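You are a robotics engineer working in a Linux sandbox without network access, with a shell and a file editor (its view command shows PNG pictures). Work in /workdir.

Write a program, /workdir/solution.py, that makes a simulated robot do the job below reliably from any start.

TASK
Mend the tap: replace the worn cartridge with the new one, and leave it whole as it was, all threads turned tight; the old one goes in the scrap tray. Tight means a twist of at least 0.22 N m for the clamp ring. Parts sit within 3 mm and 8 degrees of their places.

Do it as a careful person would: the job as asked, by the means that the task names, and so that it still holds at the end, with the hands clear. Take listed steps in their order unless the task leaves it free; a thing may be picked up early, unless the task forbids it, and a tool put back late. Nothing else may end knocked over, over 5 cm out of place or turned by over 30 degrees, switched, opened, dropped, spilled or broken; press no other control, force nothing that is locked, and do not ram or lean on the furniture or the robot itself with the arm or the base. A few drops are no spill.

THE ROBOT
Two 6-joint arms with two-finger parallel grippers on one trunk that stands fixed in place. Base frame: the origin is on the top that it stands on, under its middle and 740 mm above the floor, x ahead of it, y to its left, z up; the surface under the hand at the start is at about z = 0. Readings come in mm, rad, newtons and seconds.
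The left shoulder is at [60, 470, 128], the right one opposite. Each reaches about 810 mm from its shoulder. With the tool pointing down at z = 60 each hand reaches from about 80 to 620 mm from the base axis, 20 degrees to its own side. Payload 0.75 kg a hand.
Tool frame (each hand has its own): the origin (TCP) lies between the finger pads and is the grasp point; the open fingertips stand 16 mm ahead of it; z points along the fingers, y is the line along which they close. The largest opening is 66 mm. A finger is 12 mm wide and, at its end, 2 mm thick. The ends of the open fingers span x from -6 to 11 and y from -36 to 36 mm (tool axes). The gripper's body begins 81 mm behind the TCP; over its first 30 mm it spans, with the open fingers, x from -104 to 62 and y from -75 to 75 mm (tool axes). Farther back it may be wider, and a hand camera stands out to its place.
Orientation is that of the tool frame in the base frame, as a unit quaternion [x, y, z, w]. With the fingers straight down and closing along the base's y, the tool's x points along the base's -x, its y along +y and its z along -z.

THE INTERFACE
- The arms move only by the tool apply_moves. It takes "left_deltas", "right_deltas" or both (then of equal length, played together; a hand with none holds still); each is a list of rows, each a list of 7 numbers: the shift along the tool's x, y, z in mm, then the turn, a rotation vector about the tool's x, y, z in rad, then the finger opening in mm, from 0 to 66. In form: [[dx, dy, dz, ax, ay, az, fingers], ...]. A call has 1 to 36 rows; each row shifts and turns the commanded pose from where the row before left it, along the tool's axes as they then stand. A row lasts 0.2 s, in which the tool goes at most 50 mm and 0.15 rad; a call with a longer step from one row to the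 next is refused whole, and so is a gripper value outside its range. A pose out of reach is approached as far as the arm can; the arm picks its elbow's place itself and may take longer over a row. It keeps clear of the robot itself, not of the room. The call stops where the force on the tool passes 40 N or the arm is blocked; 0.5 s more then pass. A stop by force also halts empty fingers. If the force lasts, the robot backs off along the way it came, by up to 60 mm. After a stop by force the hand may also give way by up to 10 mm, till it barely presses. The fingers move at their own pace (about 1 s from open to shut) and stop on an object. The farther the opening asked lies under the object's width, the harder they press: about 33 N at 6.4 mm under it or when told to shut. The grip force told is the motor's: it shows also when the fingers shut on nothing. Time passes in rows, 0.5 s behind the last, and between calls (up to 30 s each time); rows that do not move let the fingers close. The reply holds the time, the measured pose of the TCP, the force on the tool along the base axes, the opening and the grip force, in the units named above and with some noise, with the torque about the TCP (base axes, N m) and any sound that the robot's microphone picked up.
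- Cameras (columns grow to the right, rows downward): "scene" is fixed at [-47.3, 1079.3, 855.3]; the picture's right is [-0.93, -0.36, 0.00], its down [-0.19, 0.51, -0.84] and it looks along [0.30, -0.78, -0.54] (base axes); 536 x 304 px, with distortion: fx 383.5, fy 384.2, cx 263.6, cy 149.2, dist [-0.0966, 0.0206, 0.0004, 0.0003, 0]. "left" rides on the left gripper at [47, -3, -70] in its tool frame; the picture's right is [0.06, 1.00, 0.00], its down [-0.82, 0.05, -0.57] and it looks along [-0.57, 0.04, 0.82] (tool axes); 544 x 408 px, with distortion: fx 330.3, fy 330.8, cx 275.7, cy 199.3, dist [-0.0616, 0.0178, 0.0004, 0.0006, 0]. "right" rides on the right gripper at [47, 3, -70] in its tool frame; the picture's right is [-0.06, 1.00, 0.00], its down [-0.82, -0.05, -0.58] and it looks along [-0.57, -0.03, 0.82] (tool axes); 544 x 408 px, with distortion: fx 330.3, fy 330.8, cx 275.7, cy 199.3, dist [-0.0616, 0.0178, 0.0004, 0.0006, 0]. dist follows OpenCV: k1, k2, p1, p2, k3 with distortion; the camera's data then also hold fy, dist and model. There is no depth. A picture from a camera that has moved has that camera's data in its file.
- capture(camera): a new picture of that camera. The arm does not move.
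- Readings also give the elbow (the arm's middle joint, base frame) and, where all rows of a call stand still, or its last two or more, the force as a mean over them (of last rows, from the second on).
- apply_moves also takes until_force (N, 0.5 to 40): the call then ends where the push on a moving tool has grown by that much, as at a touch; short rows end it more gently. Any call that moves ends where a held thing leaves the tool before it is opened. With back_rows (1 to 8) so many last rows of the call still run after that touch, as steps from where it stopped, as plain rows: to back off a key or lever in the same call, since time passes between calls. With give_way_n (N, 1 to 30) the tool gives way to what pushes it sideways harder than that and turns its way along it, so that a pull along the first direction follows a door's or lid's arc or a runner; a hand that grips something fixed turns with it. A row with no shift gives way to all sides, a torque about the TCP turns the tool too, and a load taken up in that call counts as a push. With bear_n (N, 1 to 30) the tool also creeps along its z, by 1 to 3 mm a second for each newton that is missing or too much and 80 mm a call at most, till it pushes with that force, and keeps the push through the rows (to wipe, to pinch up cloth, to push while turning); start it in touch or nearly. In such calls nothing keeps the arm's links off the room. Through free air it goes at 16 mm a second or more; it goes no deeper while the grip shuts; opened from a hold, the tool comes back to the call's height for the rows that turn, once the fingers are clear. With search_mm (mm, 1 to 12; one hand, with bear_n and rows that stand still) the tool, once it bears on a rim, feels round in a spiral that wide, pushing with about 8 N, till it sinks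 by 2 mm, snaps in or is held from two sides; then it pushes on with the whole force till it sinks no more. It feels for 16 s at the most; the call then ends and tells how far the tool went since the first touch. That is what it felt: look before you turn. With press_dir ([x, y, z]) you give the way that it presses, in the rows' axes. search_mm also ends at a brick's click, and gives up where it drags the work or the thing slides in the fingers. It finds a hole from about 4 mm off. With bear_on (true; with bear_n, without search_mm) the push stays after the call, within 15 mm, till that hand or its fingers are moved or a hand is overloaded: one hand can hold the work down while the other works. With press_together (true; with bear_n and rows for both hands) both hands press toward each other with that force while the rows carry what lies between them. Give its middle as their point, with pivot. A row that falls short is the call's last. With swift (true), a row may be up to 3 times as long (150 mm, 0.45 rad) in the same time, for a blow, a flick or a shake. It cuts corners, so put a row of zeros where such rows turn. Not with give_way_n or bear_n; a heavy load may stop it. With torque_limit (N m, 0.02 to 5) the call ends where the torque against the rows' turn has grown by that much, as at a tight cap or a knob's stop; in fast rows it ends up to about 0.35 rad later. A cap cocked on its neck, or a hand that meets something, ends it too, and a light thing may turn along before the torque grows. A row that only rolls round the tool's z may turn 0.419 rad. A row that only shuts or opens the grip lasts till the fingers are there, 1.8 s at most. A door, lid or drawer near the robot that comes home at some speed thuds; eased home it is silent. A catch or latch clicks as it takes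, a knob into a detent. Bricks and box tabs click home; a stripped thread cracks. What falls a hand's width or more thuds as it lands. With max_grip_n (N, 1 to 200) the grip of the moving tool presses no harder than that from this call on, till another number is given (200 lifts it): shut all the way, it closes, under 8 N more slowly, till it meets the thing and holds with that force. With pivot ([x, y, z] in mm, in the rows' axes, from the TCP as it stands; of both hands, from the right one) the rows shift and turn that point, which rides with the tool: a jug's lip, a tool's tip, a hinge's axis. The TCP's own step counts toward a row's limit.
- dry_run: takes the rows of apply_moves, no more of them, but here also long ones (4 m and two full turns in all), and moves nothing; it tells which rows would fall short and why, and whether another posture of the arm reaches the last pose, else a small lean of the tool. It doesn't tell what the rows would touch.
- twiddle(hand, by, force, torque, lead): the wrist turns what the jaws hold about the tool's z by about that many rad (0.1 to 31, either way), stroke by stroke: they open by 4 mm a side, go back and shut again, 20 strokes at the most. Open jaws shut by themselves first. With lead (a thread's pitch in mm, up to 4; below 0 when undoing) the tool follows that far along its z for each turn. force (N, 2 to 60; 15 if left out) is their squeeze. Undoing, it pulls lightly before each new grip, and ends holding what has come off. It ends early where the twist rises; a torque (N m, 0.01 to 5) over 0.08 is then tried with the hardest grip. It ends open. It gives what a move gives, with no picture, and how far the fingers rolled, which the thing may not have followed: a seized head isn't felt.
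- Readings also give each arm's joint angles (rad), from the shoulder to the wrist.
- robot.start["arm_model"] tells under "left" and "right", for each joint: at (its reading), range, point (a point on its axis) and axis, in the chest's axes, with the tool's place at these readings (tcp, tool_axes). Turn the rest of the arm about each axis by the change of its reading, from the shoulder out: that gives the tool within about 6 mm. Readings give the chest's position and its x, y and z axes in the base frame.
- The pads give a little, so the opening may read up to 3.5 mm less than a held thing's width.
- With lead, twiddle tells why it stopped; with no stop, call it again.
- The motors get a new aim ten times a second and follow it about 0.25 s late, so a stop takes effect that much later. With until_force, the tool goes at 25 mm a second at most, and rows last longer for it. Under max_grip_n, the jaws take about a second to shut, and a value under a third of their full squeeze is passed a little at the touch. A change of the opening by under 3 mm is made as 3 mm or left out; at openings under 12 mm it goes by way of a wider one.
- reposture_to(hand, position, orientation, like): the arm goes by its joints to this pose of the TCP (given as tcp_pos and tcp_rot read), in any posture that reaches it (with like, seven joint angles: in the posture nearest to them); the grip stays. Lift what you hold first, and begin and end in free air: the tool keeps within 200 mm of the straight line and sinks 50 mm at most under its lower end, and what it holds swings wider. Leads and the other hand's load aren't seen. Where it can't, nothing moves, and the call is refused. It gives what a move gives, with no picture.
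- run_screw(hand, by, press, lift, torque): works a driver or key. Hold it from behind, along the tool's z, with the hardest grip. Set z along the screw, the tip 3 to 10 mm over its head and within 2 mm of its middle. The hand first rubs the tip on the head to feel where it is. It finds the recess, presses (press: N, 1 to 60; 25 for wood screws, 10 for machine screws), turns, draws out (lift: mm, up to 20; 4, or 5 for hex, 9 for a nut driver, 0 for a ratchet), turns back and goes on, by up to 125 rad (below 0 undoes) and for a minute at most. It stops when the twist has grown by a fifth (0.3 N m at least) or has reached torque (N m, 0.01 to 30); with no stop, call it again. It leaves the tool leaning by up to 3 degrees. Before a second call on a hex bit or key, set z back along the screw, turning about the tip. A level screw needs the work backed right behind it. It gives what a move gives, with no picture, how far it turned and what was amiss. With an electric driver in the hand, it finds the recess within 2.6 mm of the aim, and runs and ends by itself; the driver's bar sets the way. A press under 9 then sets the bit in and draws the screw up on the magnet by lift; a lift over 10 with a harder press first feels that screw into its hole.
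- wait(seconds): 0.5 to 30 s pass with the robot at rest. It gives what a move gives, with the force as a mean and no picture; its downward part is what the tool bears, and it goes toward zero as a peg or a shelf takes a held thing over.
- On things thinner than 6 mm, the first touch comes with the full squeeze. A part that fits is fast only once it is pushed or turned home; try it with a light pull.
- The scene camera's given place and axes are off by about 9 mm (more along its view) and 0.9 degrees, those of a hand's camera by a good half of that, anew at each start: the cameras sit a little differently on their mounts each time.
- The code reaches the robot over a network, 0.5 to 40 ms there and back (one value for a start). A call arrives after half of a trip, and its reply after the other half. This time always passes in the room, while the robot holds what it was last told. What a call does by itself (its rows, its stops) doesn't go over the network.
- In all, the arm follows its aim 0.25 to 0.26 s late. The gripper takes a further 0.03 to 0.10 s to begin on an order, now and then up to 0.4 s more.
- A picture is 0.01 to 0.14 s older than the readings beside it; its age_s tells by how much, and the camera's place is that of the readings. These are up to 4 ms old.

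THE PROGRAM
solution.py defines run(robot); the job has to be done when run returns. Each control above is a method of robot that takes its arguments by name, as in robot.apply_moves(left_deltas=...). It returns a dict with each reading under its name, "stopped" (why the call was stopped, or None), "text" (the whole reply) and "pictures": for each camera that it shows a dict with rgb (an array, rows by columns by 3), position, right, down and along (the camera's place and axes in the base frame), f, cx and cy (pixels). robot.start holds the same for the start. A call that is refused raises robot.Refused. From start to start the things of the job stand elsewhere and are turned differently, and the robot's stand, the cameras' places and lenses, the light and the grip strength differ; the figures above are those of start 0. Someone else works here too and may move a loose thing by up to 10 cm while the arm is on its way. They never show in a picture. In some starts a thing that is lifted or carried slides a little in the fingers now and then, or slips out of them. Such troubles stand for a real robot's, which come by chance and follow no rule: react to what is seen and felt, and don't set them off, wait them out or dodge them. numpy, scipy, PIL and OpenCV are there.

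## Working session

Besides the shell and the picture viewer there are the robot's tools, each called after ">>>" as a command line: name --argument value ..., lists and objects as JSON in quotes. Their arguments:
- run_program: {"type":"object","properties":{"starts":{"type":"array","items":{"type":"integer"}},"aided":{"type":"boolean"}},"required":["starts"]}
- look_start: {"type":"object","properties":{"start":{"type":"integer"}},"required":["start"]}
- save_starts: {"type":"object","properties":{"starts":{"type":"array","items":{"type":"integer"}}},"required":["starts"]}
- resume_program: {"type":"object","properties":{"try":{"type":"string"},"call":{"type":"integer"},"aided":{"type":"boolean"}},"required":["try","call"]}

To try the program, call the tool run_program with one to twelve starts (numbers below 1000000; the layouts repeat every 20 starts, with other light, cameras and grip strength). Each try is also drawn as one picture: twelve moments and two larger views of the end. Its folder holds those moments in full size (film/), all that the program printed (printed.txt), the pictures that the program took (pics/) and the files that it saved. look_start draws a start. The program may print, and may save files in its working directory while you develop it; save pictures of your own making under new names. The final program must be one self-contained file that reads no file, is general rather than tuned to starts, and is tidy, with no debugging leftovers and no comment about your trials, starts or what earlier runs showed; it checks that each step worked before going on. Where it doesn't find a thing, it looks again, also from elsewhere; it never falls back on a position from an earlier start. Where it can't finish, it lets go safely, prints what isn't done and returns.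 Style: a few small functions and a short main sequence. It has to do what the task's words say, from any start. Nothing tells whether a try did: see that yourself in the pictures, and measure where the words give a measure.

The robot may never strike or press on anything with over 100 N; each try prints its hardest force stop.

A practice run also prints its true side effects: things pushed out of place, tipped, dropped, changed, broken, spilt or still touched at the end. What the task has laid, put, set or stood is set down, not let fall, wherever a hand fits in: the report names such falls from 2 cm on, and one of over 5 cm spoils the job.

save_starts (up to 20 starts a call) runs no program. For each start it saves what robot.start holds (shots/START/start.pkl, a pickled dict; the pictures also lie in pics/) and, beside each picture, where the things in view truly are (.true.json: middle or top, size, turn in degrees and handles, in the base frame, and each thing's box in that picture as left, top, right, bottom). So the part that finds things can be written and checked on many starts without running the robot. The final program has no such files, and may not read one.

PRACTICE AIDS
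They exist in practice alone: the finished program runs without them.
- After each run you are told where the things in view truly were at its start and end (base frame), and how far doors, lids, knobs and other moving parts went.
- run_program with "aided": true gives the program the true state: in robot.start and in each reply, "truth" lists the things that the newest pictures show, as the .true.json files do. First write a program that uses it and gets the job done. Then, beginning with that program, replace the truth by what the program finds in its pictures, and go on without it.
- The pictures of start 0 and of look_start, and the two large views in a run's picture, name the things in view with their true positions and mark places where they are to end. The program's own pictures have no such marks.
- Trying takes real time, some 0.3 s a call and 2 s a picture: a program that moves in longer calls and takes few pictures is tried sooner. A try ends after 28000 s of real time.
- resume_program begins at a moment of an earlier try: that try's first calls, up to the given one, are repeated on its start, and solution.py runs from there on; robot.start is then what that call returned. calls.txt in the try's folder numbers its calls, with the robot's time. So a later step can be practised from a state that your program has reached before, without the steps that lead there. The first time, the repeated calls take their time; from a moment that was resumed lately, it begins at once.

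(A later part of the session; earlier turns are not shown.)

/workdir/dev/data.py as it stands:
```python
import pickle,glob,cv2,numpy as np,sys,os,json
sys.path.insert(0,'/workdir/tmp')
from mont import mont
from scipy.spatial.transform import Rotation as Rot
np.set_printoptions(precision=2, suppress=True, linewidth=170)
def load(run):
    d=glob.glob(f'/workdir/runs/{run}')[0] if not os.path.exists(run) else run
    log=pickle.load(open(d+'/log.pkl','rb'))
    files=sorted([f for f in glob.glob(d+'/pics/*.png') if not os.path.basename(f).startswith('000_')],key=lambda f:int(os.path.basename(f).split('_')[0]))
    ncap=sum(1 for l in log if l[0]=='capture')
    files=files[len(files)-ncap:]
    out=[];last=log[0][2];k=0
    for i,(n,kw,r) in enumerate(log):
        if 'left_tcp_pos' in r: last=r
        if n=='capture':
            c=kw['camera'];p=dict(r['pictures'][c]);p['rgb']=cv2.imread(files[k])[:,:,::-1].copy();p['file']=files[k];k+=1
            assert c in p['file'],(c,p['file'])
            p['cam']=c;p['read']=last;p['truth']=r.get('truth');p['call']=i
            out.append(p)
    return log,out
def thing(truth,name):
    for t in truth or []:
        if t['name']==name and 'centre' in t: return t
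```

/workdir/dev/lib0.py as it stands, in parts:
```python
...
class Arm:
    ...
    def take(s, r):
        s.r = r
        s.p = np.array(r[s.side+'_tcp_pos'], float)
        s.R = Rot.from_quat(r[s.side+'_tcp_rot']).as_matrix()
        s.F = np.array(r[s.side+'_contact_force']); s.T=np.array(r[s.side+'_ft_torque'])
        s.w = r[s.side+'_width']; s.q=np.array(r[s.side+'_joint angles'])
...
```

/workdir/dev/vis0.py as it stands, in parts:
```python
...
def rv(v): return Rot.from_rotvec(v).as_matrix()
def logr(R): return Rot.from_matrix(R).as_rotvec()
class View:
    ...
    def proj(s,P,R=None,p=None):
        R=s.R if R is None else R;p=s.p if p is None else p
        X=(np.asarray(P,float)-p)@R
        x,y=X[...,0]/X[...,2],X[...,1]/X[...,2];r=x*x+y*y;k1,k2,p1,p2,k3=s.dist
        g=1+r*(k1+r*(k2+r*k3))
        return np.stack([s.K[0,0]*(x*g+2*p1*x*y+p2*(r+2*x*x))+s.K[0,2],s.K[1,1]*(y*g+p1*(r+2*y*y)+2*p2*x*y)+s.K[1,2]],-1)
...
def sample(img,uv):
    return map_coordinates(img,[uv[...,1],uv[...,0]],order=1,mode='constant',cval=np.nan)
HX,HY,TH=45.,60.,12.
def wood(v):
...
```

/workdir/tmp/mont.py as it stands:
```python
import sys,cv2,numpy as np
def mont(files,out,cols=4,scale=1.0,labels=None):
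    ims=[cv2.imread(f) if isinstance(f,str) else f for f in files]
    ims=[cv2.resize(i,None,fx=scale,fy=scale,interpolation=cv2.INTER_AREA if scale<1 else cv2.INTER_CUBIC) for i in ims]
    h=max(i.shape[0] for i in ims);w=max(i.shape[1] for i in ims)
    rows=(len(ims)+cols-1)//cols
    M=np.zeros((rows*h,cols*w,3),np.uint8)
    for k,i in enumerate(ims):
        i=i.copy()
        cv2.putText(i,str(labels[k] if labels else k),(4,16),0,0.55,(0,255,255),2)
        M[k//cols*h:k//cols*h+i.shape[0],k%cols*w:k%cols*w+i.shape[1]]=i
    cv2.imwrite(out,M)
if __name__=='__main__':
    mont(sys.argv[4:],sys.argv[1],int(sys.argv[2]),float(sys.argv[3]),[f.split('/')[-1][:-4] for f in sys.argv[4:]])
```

View /workdir/tmp/a.png

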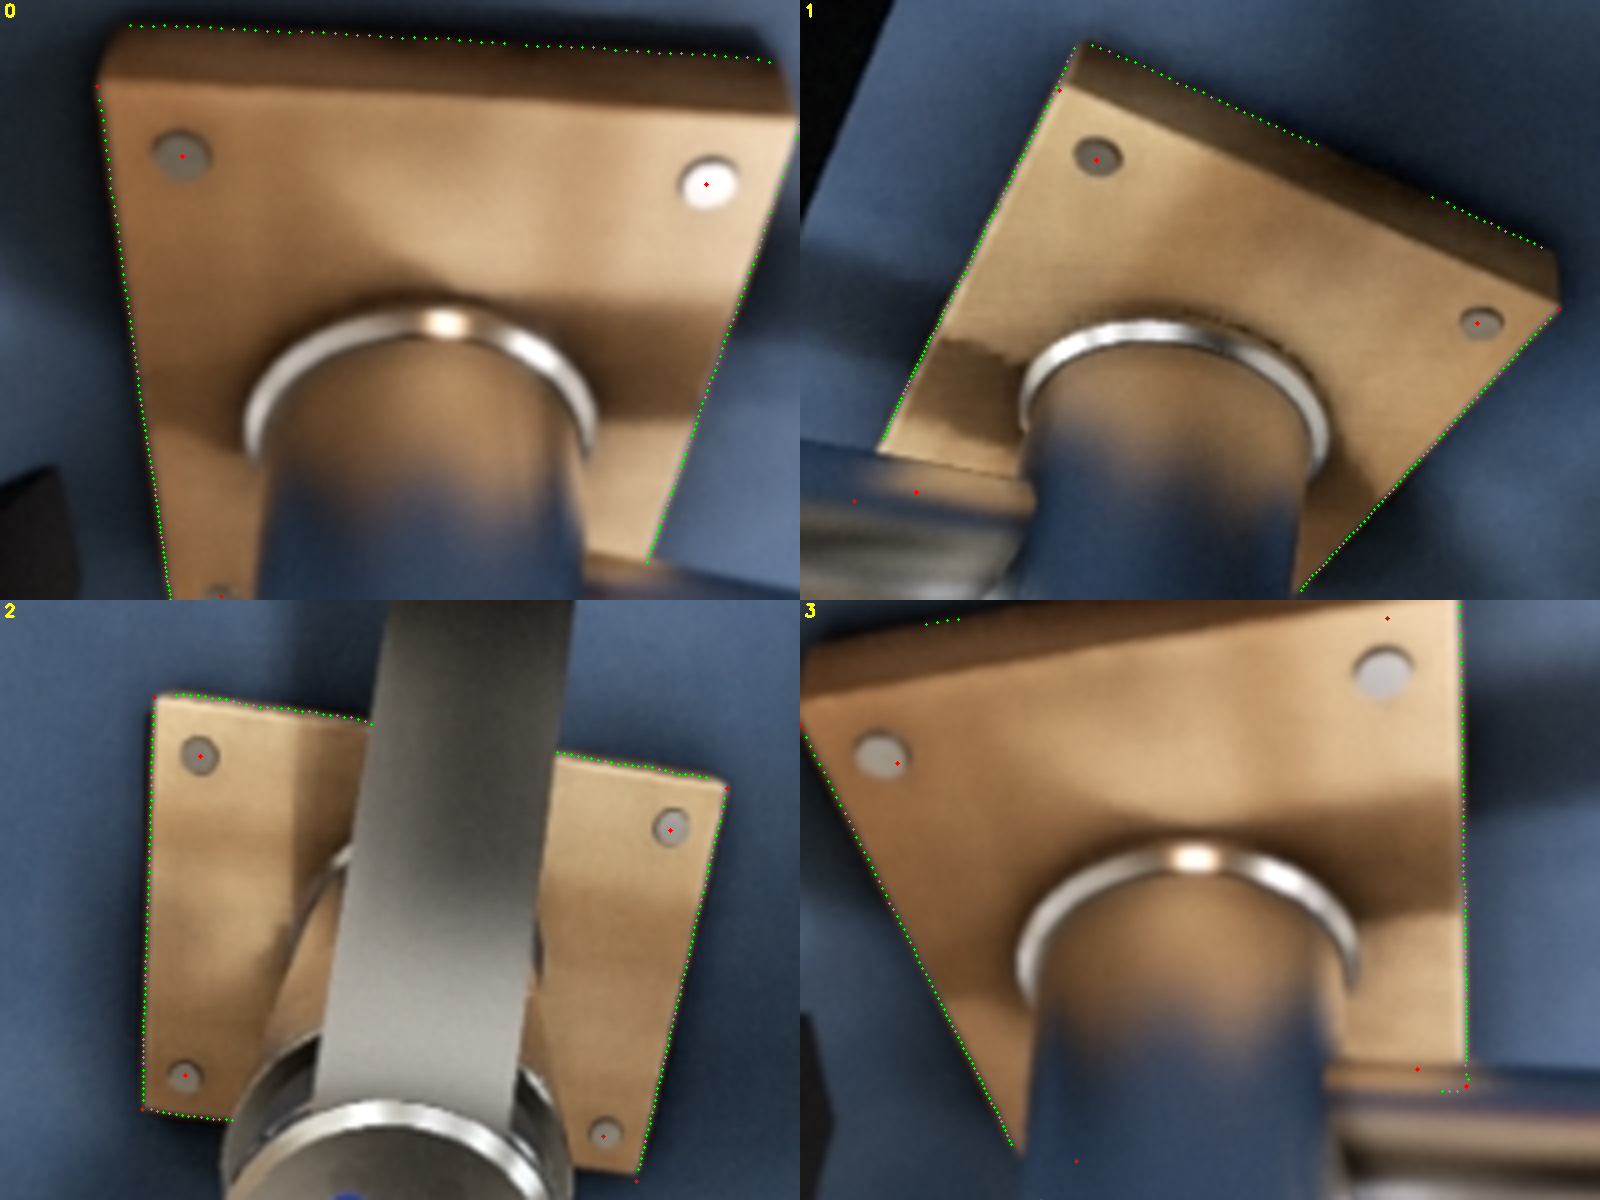

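```bash
cd /workdir; python3 - <<'E'
s=open('dev/vis0.py').read()
s=s[:s.index('HX,HY,TH')]+'''HX,HY,TH=45.,60.,14.
GAM=1.0
def wood(v):
    r,g,b=np.moveaxis(cv2.GaussianBlur(v.rgb,(0,0),0.7)+6,2,0)
    return ((g>1.12*b)&(r>1.1*g)&(r<1.9*g)&(g>35))
def plate_outline(eye):
    P,N=[],[]
    for ax,h,l in((0,HX,HY),(1,HY,HX)):
        for s in(-1,1):
            if 0.01<(s*eye[ax]-h)/eye[2]<0.2: continue
            t=np.arange(-l+3,l-2.9,1.5);q=np.zeros((len(t),3));q[:,ax]=s*h;q[:,1-ax]=t;q[:,2]=TH
            n=np.zeros((len(t),3));n[:,ax]=s
            P.append(q);N.append(n)
    return np.vstack(P),np.vstack(N)
def normals(v,P,N,T):
    u=v.proj(P);t=v.proj(P+.2*T)-u;n=np.c_[t[:,1],-t[:,0]];n/=np.linalg.norm(n,axis=1)[:,None]
    return u,n*np.sign(((v.proj(P+.2*N)-u)*n).sum(1))[:,None]
def coarse(v,c):
    m=wood(v).astype(np.float32);G=np.arange(-150,151,2.)
    uv=v.proj(np.stack([*np.meshgrid(G,G,indexing='ij'),np.full((len(G),)*2,TH)],-1)+c).astype(np.float32)
    o=cv2.remap(m*2-1,uv[...,0],uv[...,1],cv2.INTER_LINEAR)
    g=np.arange(-76,77,2.);X,Y=np.meshgrid(g,g,indexing='ij');d=np.maximum(abs(X)-HX,abs(Y)-HY)
    T=((d<0)&(d>-16))*1.-((d>2)&(d<14))
    S=cv2.matchTemplate(o,T.astype(np.float32),cv2.TM_CCORR);i,j=np.unravel_index(S.argmax(),S.shape)
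    q=c+[G[i]+76,G[j]+76,TH];a=q-v.p;b=c+[0,0,TH]-v.p
    v.R=rv(np.cross(a,b)/np.linalg.norm(a)/np.linalg.norm(b))@v.R
def plate_edges(v,c,reach):
    P,N=plate_outline(v.p-c);P=P+c
    u,n=normals(v,P,N,np.cross(N,[0,0,1]))
    t=np.arange(-reach-4,reach+4.01,.5);uv=u[:,None]+t[:,None]*n[:,None]
    w=150*(v.rgb[...,0]/150)**GAM
    pr=sample(w,uv);ok=~np.isnan(pr).any(1);pr=np.nan_to_num(pr)
    wm=wood(v).astype(np.float32);m=sample(wm,uv)
    g=-gaussian_filter1d(pr,1.5,axis=1,order=1)
    side=np.maximum(0,((v.proj(P-[0,0,TH])-u)*n).sum(1))
    out=sample(v.rgb[...,2]-v.rgb[...,0],uv+((side+4)[:,None]*n)[:,None])
    good=(np.roll(m,6,1)>.5)&(out>0)
    s=np.where(good,g,0)[:,8:-8];k=s.argmax(1)+8;i=np.arange(len(k))
    a,b,d=g[i,k-1],g[i,k],g[i,k+1]
    ok&=(s.max(1)>3)&(b>=a)&(b>=d)
    off=t[k]+.25*(a-d)/np.minimum(a-2*b+d,-1e-6)
    return P[ok],(u+off[:,None]*n)[ok],n[ok]
def screws(v,c):
    P,U=[],[];g=np.arange(-7,7.1,.35);X,Y=np.meshgrid(g,g,indexing='ij');rr=np.hypot(X,Y)
    for sx in(-1,1):
        for sy in(-1,1):
            q0=c+[35*sx,50*sy,TH+.5];q=q0.copy()
            for it in range(3):
                uv=v.proj(np.stack([X,Y,0*X],-1)+q)
                r,b=sample(v.rgb[...,0],uv),sample(v.rgb[...,2],uv)
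                if np.isnan(r).any():break
                ring=(rr>5.8)&(rr<7);sat=(r-b)/(r+b+1)
                k=np.median((b/(r+1))[rr<2]);s=k*r-b;hi=np.median(s[ring])
                if hi<12:break
                w=np.clip((.75-s/hi)/.5,0,1)*(rr<6)
                q=q+[(w*X).sum()/w.sum(),(w*Y).sum()/w.sum(),0]
            else:
                rad=np.sqrt(w.sum()*.35**2/np.pi)
                if np.percentile(s[ring],3)>.55*hi and 3<rad<4.8: P.append(q0);U.append(v.proj(q))
    return np.array(P).reshape(-1,3),np.array(U).reshape(-1,2)
def fit_plate(v,c):
    R0,p0=v.R.copy(),v.p.copy();coarse(v,c)
    x=np.r_[logr(v.R@R0.T),0,0,0,0]
    for reach,fs in((16,3),(8,1),(5,.5),(3,.5),(2,.25)):
        P,u,n=plate_edges(v,c,reach);w=np.ones(len(P));eb=np.ones(len(P))
        if reach<6:
            S,U=screws(v,c);P=np.r_[P,S,S];u=np.r_[u,U,U];n=np.r_[n,U*0+[1,0],U*0+[0,1]];w=np.r_[w,[3]*len(S)*2];eb=np.r_[eb,[0]*len(S)*2]
        for it in range(6):
            f=lambda x:((v.proj(P,rv(x[:3])@R0,p0+x[3:6])-u)*n).sum(1)+eb*x[6]
            ww=w/np.sqrt(1+(f(x)/fs/(3 if it==0 else 1))**2)
            r=least_squares(lambda x:np.r_[f(x)*ww,x[:3]/.06*fs*2,x[3:6]/10*fs*2,x[6]*fs*6],x,x_scale=[.003]*3+[1]*4,max_nfev=3);x=r.x
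        v.R,v.p=rv(x[:3])@R0,p0+x[3:6]
    e=f(x);k=abs(e)<.7
    return x,P[k],u[k],n[k],e[k],w[k]
'''
open('dev/vis0.py','w').write(s)
E
cat > tmp/t3.py <<'E'
import sys;sys.path.insert(0,'dev')
from data import *;from vis0 import *
out={}
for run in ['004_start1','004_start2','004_start5','004_start9']:
    log,P=load(run);c=np.array(thing(log[0][2]['truth'],'chrome shroud')['centre'])*[1,1,0]
    out[run]=[]
    for k,p in enumerate(P):
        v=View(p);x,Q,u,n,e,w=fit_plate(v,c)
        out[run].append((p['cam'],p['read'],View(p),v.R,v.p,Q,u,n,w));out[run][-1][2].rgb=None
        if run[-1] in '1' or k in(0,2,12,21):print(run,k,np.degrees(x[:3]),x[3:],len(e),(w>1).sum(),'%.2f'%e.std(),'%.2f'%np.sqrt((e[w>1]**2).mean()))
pickle.dump(out,open('tmp/fits.pkl','wb'))
E
python3 tmp/t3.py 2>&1 | grep -v -i warn
cat > tmp/t5.py <<'E'
import sys;sys.path.insert(0,'dev')
from data import *;from vis0 import *
F=pickle.load(open('tmp/fits.pkl','rb'))
J=[0,1,3,4,5,6]
def fk(m,q):
    T=np.eye(4)
    for j,a in zip(J,q):
        ax=np.array(m['axis'][j]);R=rv(ax/np.linalg.norm(ax)*(a-m['at'][j]));pt=np.array(m['point'][j])+[0,0,128]
        A=np.eye(4);A[:3,:3]=R;A[:3,3]=pt-R@pt;T=T@A
    return T
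for run,D in F.items():
    log,_=load(run);m=log[0][2]['arm_model']['left']
    D=[d for d in D if d[0]=='left' and (d[8]>1).sum()>=2]
    def pose(x,d,b):
        q=np.array(d[1]['left_joint angles'])[J];E=fk(m,q+x[:6]+b+x[13:19]*(q-q0))@np.linalg.inv(fk(m,q));v=d[2]
        return E[:3,:3]@v.R@rv(x[6:9]),E[:3,:3]@(v.p+v.R@x[9:12])+E[:3,3]
    q0=np.array(D[2][1]['left_joint angles'])[J]
    for bs in (1e-5,3e-3):
        def res(x):
            o=[]
            for i,d in enumerate(D):
                R,p=pose(x,d,x[19+6*i:25+6*i]);o.append((((d[2].proj(d[5],R,p)-d[6])*d[7]).sum(1)+x[12]*(d[8]==1))*d[8]/.4)
            return np.concatenate(o+[x/sig])
        sig=np.r_[[.05]*6,[.01]*3,[4]*3,.3,[1e-5]*6,[bs]*6*len(D)]
        r=least_squares(res,sig*0,x_scale=sig,max_nfev=6);x=r.x
        print(run,bs,len(D),'joint',np.degrees(x[:6]),'mount',np.degrees(x[6:9]),x[9:13],'rms %.2f'%(r.fun[:-len(x)].std()*.4))
    b=np.degrees(x[19:]).reshape(-1,6);print(b.std(0))
    if run[-1] in'19':print(b.T)
E
python3 tmp/t5.py
```

```text
  if run[-1] in '1' or k in(0,2,12,21):print(run,k,np.degrees(x[:3]),x[3:],len(e),(w>1).sum(),'%.2f'%e.std(),'%.2f'%np.sqrt((e[w>1]**2).mean()))
  ret = ret.dtype.type(ret / rcount)
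004_start1 0 [ 2.07  2.56 -0.61] [ 7.76  5.67 -3.55 -0.19] 187 6 0.19 0.29
004_start1 1 [ 1.74  1.52 -0.26] [-0.73  6.07 -4.45 -0.2 ] 144 8 0.13 0.04
004_start1 2 [ 1.55  1.99 -0.21] [ 0.77  5.97 -3.09 -0.16] 128 4 0.12 0.07
004_start1 3 [ 1.85  2.2  -0.26] [ 2.25  4.72 -3.53 -0.28] 122 2 0.12 0.11
004_start1 4 [ 1.93  2.14 -0.17] [ 1.44  4.58 -2.97 -0.06] 124 2 0.10 0.06
004_start1 5 [ 1.6   2.13 -0.28] [ 1.49  5.89 -3.38 -0.19] 130 4 0.12 0.05
004_start1 6 [ 1.86  1.96 -0.16] [ 0.74  4.63 -3.13 -0.11] 123 2 0.11 0.08
004_start1 7 [ 1.56  1.84 -0.2 ] [ 0.28  6.45 -3.52 -0.23] 130 4 0.12 0.06
004_start1 8 [ 1.69  2.2  -0.2 ] [ 1.68  5.21 -3.25 -0.25] 128 4 0.11 0.06
004_start1 9 [ 1.58  1.63 -0.39] [-2.26  3.94 -4.78 -0.19] 83 2 0.10 0.13
004_start1 10 [ 1.58  2.21 -0.2 ] [ 1.85  5.68 -3.25 -0.2 ] 128 4 0.13 0.06
004_start1 11 [ 1.47  0.44 -0.28] [-2.55  7.74 -4.89 -0.13] 74 2 0.09 0.07
004_start1 12 [-4.84  0.54 -0.71] [  1.85 -27.54  -7.44   0.11] 64 0 0.25 nan
004_start1 13 [-0.02  1.18 -0.16] [ 5.83  9.39 -6.27 -0.18] 114 4 0.12 0.09
004_start1 14 [-4.72  0.51 -0.76] [  1.96 -28.14  -7.77   0.11] 61 0 0.27 nan
004_start1 15 [ 0.88  1.44 -0.23] [ 5.05  7.68 -3.85  0.06] 126 4 0.10 0.05
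004_start1 16 [ 1.74  1.34 -0.11] [ 1.73  6.36 -4.2  -0.44] 77 6 0.07 0.08
004_start1 17 [5.21 0.56 2.23] [  1.44  -2.62 -19.11   0.1 ] 75 0 0.28 nan
004_start1 18 [1.62 1.47 0.16] [ 2.87  7.51 -4.7  -0.07] 163 3 0.16 0.29
004_start1 19 [0.98 1.48 0.34] [ 3.09  6.27 -3.68 -0.04] 196 2 0.12 0.11
004_start1 20 [-1.21  0.36  4.33] [ 4.9  -6.94 -5.14 -0.16] 149 2 0.16 0.39
004_start1 21 [3.98 3.64 6.78] [ 16.07 -38.31   3.68   0.23] 124 1 0.14 0.07
004_start1 22 [-0.49  0.11  4.18] [ 4.39 -6.47  0.16  0.23] 164 0 0.16 nan
004_start1 23 [-0.49 -0.13  4.15] [ 3.74 -3.73  2.49 -0.01] 154 0 0.14 nan
004_start2 0 [-2.42  2.41 -2.44] [ 0.35  0.9   3.88 -0.08] 195 7 0.19 0.31
004_start2 2 [-2.72  1.93 -0.91] [-3.47 -0.86  3.35 -0.17] 113 2 0.10 0.20
004_start2 12 [-7.12  2.08 -1.64] [ -4.93 -26.64  -4.01   0.08] 59 0 0.21 nan
004_start2 21 [-1.85 -0.8  -3.96] [-7.15  1.81  0.29 -0.06] 118 4 0.10 0.18
004_start5 0 [ 0.45 -0.81  2.44] [ 3.42  1.56 -0.16 -0.17] 210 8 0.16 0.26
004_start5 2 [ 1.15 -0.65  2.  ] [ 3.23 -1.26 -0.78 -0.44] 110 2 0.11 0.12
004_start5 12 [-8.02 -0.55  1.34] [  3.89 -23.19  -5.26   0.07] 45 0 0.23 nan
004_start5 21 [4.55 3.33 2.81] [ 16.05 -31.91   0.62   0.34] 121 1 0.13 0.10
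004_start9 0 [0.07 1.66 4.07] [ 7.13  1.86 -0.3  -0.3 ] 150 8 0.13 0.12
004_start9 2 [-0.55  2.16  4.65] [8.94 2.38 2.9  0.02] 113 0 0.08 nan
004_start9 12 [4.17 1.21 4.84] [-3.44 12.19  2.5  -0.05] 51 0 0.23 nan
004_start9 21 [-4.46 -2.46  1.82] [ 2.72 -2.21  4.13  0.01] 121 4 0.12 0.18
004_start1 1e-05 17 joint [-0.77  0.1  -0.44  0.7   1.88 -0.99] mount [ 0.5   0.49 -0.29] [ 2.73 -4.21  4.62 -0.09] rms 0.60
004_start1 0.003 17 joint [-1.    0.26 -0.29  0.92  1.71 -1.15] mount [0.39 0.43 0.32] [ 1.9  -3.49  3.38 -0.21] rms 0.15
[0.13 0.07 0.06 0.05 0.04 0.1 ]
[[-0.25  0.13  0.08  0.05  0.05  0.06  0.07  0.08  0.07  0.08  0.05  0.03 -0.03 -0.03  0.04 -0.36 -0.12]
 [ 0.21 -0.04 -0.05 -0.04 -0.02 -0.01 -0.02 -0.06 -0.04 -0.03 -0.02 -0.   -0.06  0.02 -0.02  0.05  0.14]
 [ 0.03  0.04 -0.03 -0.03 -0.01 -0.02 -0.02  0.   -0.04 -0.03 -0.03  0.01  0.06  0.05  0.05  0.14 -0.18]
 [ 0.   -0.11  0.02  0.04  0.04  0.04  0.02 -0.02  0.06 -0.04  0.06  0.05 -0.04  0.01 -0.11 -0.02 -0.01]
 [-0.01  0.01  0.01  0.03  0.05  0.01  0.02  0.03  0.02 -0.01  0.    0.01  0.03 -0.07  0.04 -0.14 -0.01]
 [-0.29  0.08  0.08  0.01  0.04  0.04  0.08  0.07  0.07 -0.07  0.07  0.03 -0.08 -0.03  0.07 -0.21  0.05]]
004_start2 1e-05 17 joint [-0.49 -0.08  0.39  3.48 -1.59 -1.16] mount [-0.82 -0.52  0.01] [ 2.14  0.3  -2.43 -0.13] rms 0.48
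004_start2 0.003 17 joint [-0.54 -1.04  0.93  3.41 -1.81 -1.01] mount [-0.86  0.02  0.08] [-0.96 -3.41  1.8  -0.16] rms 0.17
[0.07 0.08 0.05 0.08 0.09 0.06]
004_start5 1e-05 16 joint [ 0.46 -0.04  0.17 -1.58 -0.22  1.48] mount [ 0.12  0.81 -0.47] [-0.66  1.   -0.44 -0.22] rms 0.30
004_start5 0.003 16 joint [-0.2   0.81 -1.11 -0.87  0.66  1.46] mount [-0.46  0.08 -0.07] [ 1.84 -2.31 -0.94 -0.46] rms 0.16
[0.08 0.12 0.05 0.11 0.06 0.2 ]
004_start9 1e-05 12 joint [-1.46  0.5   0.13  2.62  0.59  4.05] mount [-0.71  0.42  0.41] [-1.31  5.59 -2.32  0.04] rms 0.57
004_start9 0.003 12 joint [-1.89  1.38 -0.26  2.85  0.75  2.91] mount [-1.04 -0.36 -0.46] [ 3.04  5.07 -6.64 -0.23] rms 0.17
[0.09 0.3  0.09 0.1  0.23 0.24]
[[-0.08 -0.01 -0.01 -0.06 -0.01  0.02  0.01  0.02  0.2   0.1  -0.18 -0.01]
 [ 0.   -0.01 -0.08 -0.04 -0.09 -0.07 -0.05 -0.06  0.28  0.14  0.67 -0.69]
 [ 0.17  0.03 -0.04 -0.04 -0.01 -0.02 -0.05  0.05 -0.1  -0.01 -0.13  0.16]
 [-0.05 -0.03  0.1   0.15  0.05  0.04  0.01  0.06 -0.   -0.27 -0.09  0.06]
 [ 0.19  0.08  0.04  0.05  0.09  0.03  0.06  0.1  -0.31 -0.15 -0.54  0.37]
 [ 0.22  0.08  0.05  0.08  0.1   0.03  0.02  0.05  0.2   0.09 -0.18 -0.74]]
```

```bash
cd /workdir; cat > tmp/t6.py <<'E'
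import sys;sys.path.insert(0,'dev')
from data import *;from vis0 import *
def ld(n):
    p=json.load(open(f'runs/003_start0/pics/{n}.json'));p['rgb']=cv2.imread(f'runs/003_start0/pics/{n}.png')[:,:,::-1];return View(p)
def mount(s,c):
    v=View(s['pictures'][c]);R=Rot.from_matrix(np.array(s['arm_model'][c]['tool_axes']).T).as_matrix()
    v.R,v.p=R.T@v.R,R.T@(v.p-s[c+'_tcp_pos']);return v
S=[pickle.load(open(f'shots/{i}/start.pkl','rb')) for i in range(20)]
for s in S[:5]:
    for c in('left','right'):
        v=mount(s,c);print(c,v.p,np.degrees(logr(v.R)),v.K[0,0],v.K[:2,2],v.dist,v.rgb.shape)
m=mount(S[0],'left')
ims=[]
for n,w in(('016_left',65.9),('018_left',50),('020_left',30),('023_left',12)):
    v=ld(n);g=cv2.GaussianBlur(v.rgb.max(2),(0,0),.7)
    mk=(g<40).astype(np.uint8);mk=cv2.morphologyEx(mk,cv2.MORPH_OPEN,np.ones((3,3)))
    for c in cv2.findContours(mk,cv2.RETR_EXTERNAL,cv2.CHAIN_APPROX_NONE)[0]:
        if cv2.contourArea(c)>9000: print(w,[tuple(map(int,a)) for a in cv2.approxPolyDP(c,1.5,True)[:,0]])
E
python3 tmp/t6.py
```

```text
left [ 48.03  -3.12 -69.78] [-28.12 -26.47  83.62] 330.3 [275.7 199.3] [-0.06  0.02  0.    0.    0.  ] (408, 544, 3)
right [ 47.87   3.02 -70.77] [-26.9  -28.53  90.21] 330.3 [275.7 199.3] [-0.06  0.02  0.    0.    0.  ] (408, 544, 3)
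left [ 48.24  -3.03 -69.72] [-28.1  -26.47  83.67] 330.3 [275.7 199.3] [-0.06  0.02  0.    0.    0.  ] (408, 544, 3)
right [ 47.44   3.16 -70.9 ] [-26.92 -28.54  90.26] 330.3 [275.7 199.3] [-0.06  0.02  0.    0.    0.  ] (408, 544, 3)
left [ 48.13  -2.85 -69.87] [-28.09 -26.5   83.63] 330.3 [275.7 199.3] [-0.06  0.02  0.    0.    0.  ] (408, 544, 3)
right [ 47.87   3.35 -71.08] [-26.86 -28.57  90.22] 330.3 [275.7 199.3] [-0.06  0.02  0.    0.    0.  ] (408, 544, 3)
left [ 48.27  -3.06 -69.81] [-28.16 -26.46  83.61] 330.3 [275.7 199.3] [-0.06  0.02  0.    0.    0.  ] (408, 544, 3)
right [ 47.75   3.   -71.01] [-26.94 -28.56  90.18] 330.3 [275.7 199.3] [-0.06  0.02  0.    0.    0.  ] (408, 544, 3)
left [ 48.36  -2.89 -69.84] [-28.12 -26.43  83.65] 330.3 [275.7 199.3] [-0.06  0.02  0.    0.    0.  ] (408, 544, 3)
right [ 47.91   2.97 -70.89] [-26.87 -28.5   90.23] 330.3 [275.7 199.3] [-0.06  0.02  0.    0.    0.  ] (408, 544, 3)
65.9 [(377, 167), (371, 193), (433, 407), (526, 407), (500, 348), (457, 285), (460, 284), (496, 322), (543, 335), (543, 242), (406, 178)]
65.9 [(170, 156), (162, 157), (0, 216), (0, 316), (42, 307), (51, 300), (53, 301), (29, 333), (0, 388), (0, 407), (94, 407), (174, 184)]
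50 [(354, 165), (351, 171), (348, 192), (400, 407), (543, 407), (543, 259)]
50 [(195, 157), (185, 159), (0, 235), (0, 295), (2, 296), (0, 303), (0, 407), (130, 407), (199, 180)]
30 [(322, 164), (319, 192), (359, 407), (543, 407), (543, 364), (487, 362), (486, 360), (478, 362), (471, 315), (476, 313), (491, 314), (495, 317), (505, 316), (507, 318), (543, 317), (543, 264), (505, 263), (491, 258), (464, 240), (330, 166)]
30 [(227, 158), (223, 158), (53, 240), (41, 244), (0, 241), (0, 296), (30, 299), (32, 301), (37, 300), (38, 296), (40, 299), (60, 298), (67, 301), (71, 299), (88, 301), (78, 351), (0, 348), (0, 407), (174, 406), (226, 192)]
12 [(294, 162), (290, 181), (296, 211), (321, 407), (543, 407), (543, 361), (480, 361), (406, 357), (401, 354), (399, 314), (410, 314), (413, 317), (434, 322), (444, 321), (450, 317), (479, 315), (494, 316), (503, 320), (514, 318), (514, 322), (520, 321), (526, 324), (543, 323), (543, 310), (537, 299), (515, 273), (492, 262), (458, 262), (444, 256), (299, 162)]
12 [(255, 160), (231, 169), (229, 173), (202, 188), (198, 188), (94, 247), (59, 244), (42, 251), (33, 258), (15, 279), (8, 291), (4, 304), (11, 303), (16, 305), (20, 300), (22, 301), (21, 304), (27, 301), (54, 302), (59, 300), (94, 303), (104, 307), (108, 306), (125, 311), (129, 310), (162, 316), (164, 318), (162, 332), (159, 337), (152, 337), (139, 346), (126, 347), (124, 351), (57, 350), (53, 348), (49, 350), (46, 348), (35, 350), (24, 348), (20, 351), (0, 351), (0, 407), (208, 407), (233, 277), (238, 265), (238, 252), (247, 210), (244, 210), (244, 214), (241, 220), (239, 220), (240, 212), (237, 210), (238, 197), (249, 177), (252, 181), (250, 185), (251, 193), (253, 193)]
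```

```bash
cd /workdir; cat > tmp/t7.py <<'E'
import sys;sys.path.insert(0,'dev')
from data import *;from vis0 import *
S=[pickle.load(open(f'shots/{i}/start.pkl','rb')) for i in range(20)]
def mount(pic,s,c):
    v=View(pic);R=Rot.from_quat(s[c+'_tcp_rot']).as_matrix()
    v.R,v.p=R.T@v.R,R.T@(v.p-s[c+'_tcp_pos']);v.R0,v.p0=v.R.copy(),v.p.copy();v.w=s[c+'_width'];return v
V=[[mount(s['pictures'][c],s,c)] for s in S for c in('left','right')]
print(np.mean([v[0].p for v in V[::2]],0),np.mean([v[0].p for v in V[1::2]],0))
for n,w in(('016_left',65.9),('018_left',50),('020_left',30),('023_left',12)):
    v=mount(S[0]['pictures']['left'],S[0],'left');v.rgb=cv2.imread(f'runs/003_start0/pics/{n}.png')[:,:,::-1].astype(np.float32);v.w=w;V[0].append(v)
def poly(g): return np.array([[g[0],g[1],-25],[g[2],g[3],16],[g[4],0,16],[-g[4],g[7],16],[g[5],g[6],-35]])
def pts(g,w):
    Q=poly(g);P=[];T=[]
    for s in(-1,1):
        q=(Q+[0,w/2,0])*[1,s,1]
        for k,t in enumerate([np.linspace(0,.95,30),np.array([.4,.5,.6]),np.linspace(.12,.88,14),np.linspace(.06,1,30)]):
            P.append(q[k]+t[:,None]*(q[k+1]-q[k]));T.append(np.tile(s*(q[k+1]-q[k]),(len(t),1)))
    return np.vstack(P),np.vstack(T)
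def edges(v,g,reach):
    P,T=pts(g,v.w);u=v.proj(P);t=v.proj(P+.01*T)-u;n=np.c_[-t[:,1],t[:,0]];n/=np.linalg.norm(n,axis=1)[:,None]
    t=np.arange(-reach-3,reach+3.01,.5);pr=sample(v.rgb.mean(2),u[:,None]+t[:,None]*n[:,None]);ok=~np.isnan(pr).any(1);pr=np.nan_to_num(pr)
    gr=gaussian_filter1d(pr,1.5,axis=1,order=1);s=np.where(np.roll(pr,5,1)<32,gr,0)[:,6:-6];k=s.argmax(1)+6;i=np.arange(len(k))
    a,b,d=gr[i,k-1],gr[i,k],gr[i,k+1];ok&=(s.max(1)>2.5)&(b>=a)&(b>=d)
    off=t[k]+.25*(a-d)/np.minimum(a-2*b+d,-1e-6)
    return ok,(u+off[:,None]*n)[ok],n[ok]
# initial shape from hand-read lines
obs=[(65.9,1,[(543,242),(381,167),(377,167),(371,193),(433,407)]),(65.9,-1,[(0,216),(166,156),(171,156),(174,184),(94,407)]),(30,1,[(464,240),(327,164),(322,164),(319,190),(359,407)]),(30,-1,[(53,240),(223,158),(227,158),(228,185),(174,406)]),(12,1,[(444,256),(299,162),(294,162),(291,187),(321,407)])]
v=V[0][0]
def r0(x):
    o=[]
    for w,s,U in obs:
        U=np.array(U,float);u=v.proj((poly(x[:8])+[0,w/2,0])*[1,s,1],rv(x[8:11])@v.R0,v.p0+x[11:]);o+=list((u-U)[1:4].ravel())
        for a,b in((0,1),(4,3)):
            t=U[a]-U[b];o.append((t[0]*(u-U)[a][1]-t[1]*(u-U)[a][0])/np.linalg.norm(t))
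    return np.r_[o,x[8:11]/.005,x[11:]/4]
x=least_squares(r0,[10,25,6,2,6,-12,0,0]+[0]*6).x;print(x);g=x[:8]
X=np.zeros((len(V),6))
for i,vs in enumerate(V):
    v=vs[0];dark=cv2.GaussianBlur((v.rgb.max(2)<36).astype(np.float32),(0,0),2);P,T=pts(g,v.w);best=-9
    u=v.proj(P);t=v.proj(P+.01*T)-u;n=np.c_[-t[:,1],t[:,0]];n/=np.linalg.norm(n,axis=1)[:,None]
    G=np.stack(np.meshgrid(*[np.arange(-10,10.1,1.)]*3),-1).reshape(-1,1,3);u=v.proj(P[::3]-G)
    sc=np.nansum(sample(dark,u-4*n[::3])-sample(dark,u+4*n[::3]),1);X[i,3:]=G[sc.argmax(),0]
for reach in(8,5,3,2,2):
    M=[]
    for i,vs in enumerate(V):
        for v in vs:
            v.R,v.p=rv(X[i,:3])@v.R0,v.p0+X[i,3:];M.append((i,v,*edges(v,g,reach)))
    def res(x):
        Y=x[8:].reshape(-1,6);c={}
        return np.concatenate([((v.proj((c[v.w] if v.w in c else c.setdefault(v.w,pts(x[:8],v.w)[0]))[ok],rv(Y[i,:3])@v.R0,v.p0+Y[i,3:])-u)*n).sum(1) for i,v,ok,u,n in M]+[(Y/([.007]*3+[3]*3)).ravel()*.15])
    r=least_squares(res,np.r_[g,X.ravel()],loss='soft_l1',f_scale=.5,x_scale='jac',max_nfev=6);g=r.x[:8];X=r.x[8:].reshape(-1,6)
    print(g,np.median(abs(r.fun)))
print(np.degrees(X[:,:3]).mean(0),np.degrees(X[:,:3]).std(0),X[:,3:].mean(0),X[:,3:].std(0))
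for s in(0,1,2,5,9):
    v=V[2*s][0];print(s,np.degrees(v.R0.T@X[2*s,:3]),v.R0.T@X[2*s,3:],'tool',X[2*s,3:])
print(np.linalg.norm(X[:,3:],axis=1));print([int(m[2].sum()) for m in M])
E
time python3 tmp/t7.py
```

```text
[ 48.17  -3.01 -69.74] [ 47.69   3.15 -70.94]
[ 13.68  18.76   5.01   1.47   4.99 -24.06   5.56   0.12  -0.     0.     0.     7.06  -0.01  -6.63]
[ 13.68  18.75   5.04   1.53   5.09 -24.17   5.5    0.04] 0.43509715834904805
[ 13.65  18.72   5.05   1.55   5.09 -24.17   5.49  -0.  ] 0.30227564339592317
[ 13.49  18.76   5.02   1.4    4.91 -24.05   5.45  -0.09] 0.1628733325338528
[ 13.25  19.5    5.03   1.4    4.95 -23.55   5.19  -0.08] 0.09625034923610784
[ 13.2   19.6    5.02   1.42   4.95 -23.38   5.1   -0.08] 0.08321539590610627
[-0.08 -0.09 -0.05] [0.4  0.3  0.32] [-2.8   0.64  0.14] [3.91 3.03 4.58]
0 [0.15 0.16 0.08] [  0.39  -1.33 -10.37] tool [ 7.05 -0.05 -7.73]
1 [0.17 0.68 0.32] [ 0.76 -1.88  4.34] tool [-0.9   0.82  4.63]
2 [-0.67  0.23 -0.06] [-0.91  2.29  1.81] tool [-2.97 -0.73  0.16]
5 [-0.06  0.62 -0.17] [-0.1   3.12  3.07] tool [-4.32  0.16  0.73]
9 [-0.43  0.26  0.4 ] [-0.22  5.45  6.29] tool [-8.08  0.27  2.01]
[10.46  3.15  4.79  6.19  3.06  3.24  8.61  3.58  0.    4.44  4.38  4.55  6.49  2.29 13.21  6.39  6.84  7.03  8.33  8.41  6.37  4.63  6.96  9.12  3.34  6.63  6.54  7.12
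  9.72 10.44 11.51  6.02  9.82  7.8   7.71  4.15  7.6   8.86 11.65  8.93]
[153, 154, 147, 143, 110, 145, 135, 126, 146, 149, 128, 131, 0, 144, 144, 144, 145, 148, 138, 138, 151, 152, 136, 129, 141, 148, 145, 140, 146, 143, 142, 150, 136, 152, 90, 122, 134, 99, 153, 145, 121, 122, 154, 136]
real	0m16.473s
user	0m19.572s
sys	0m0.592s
```

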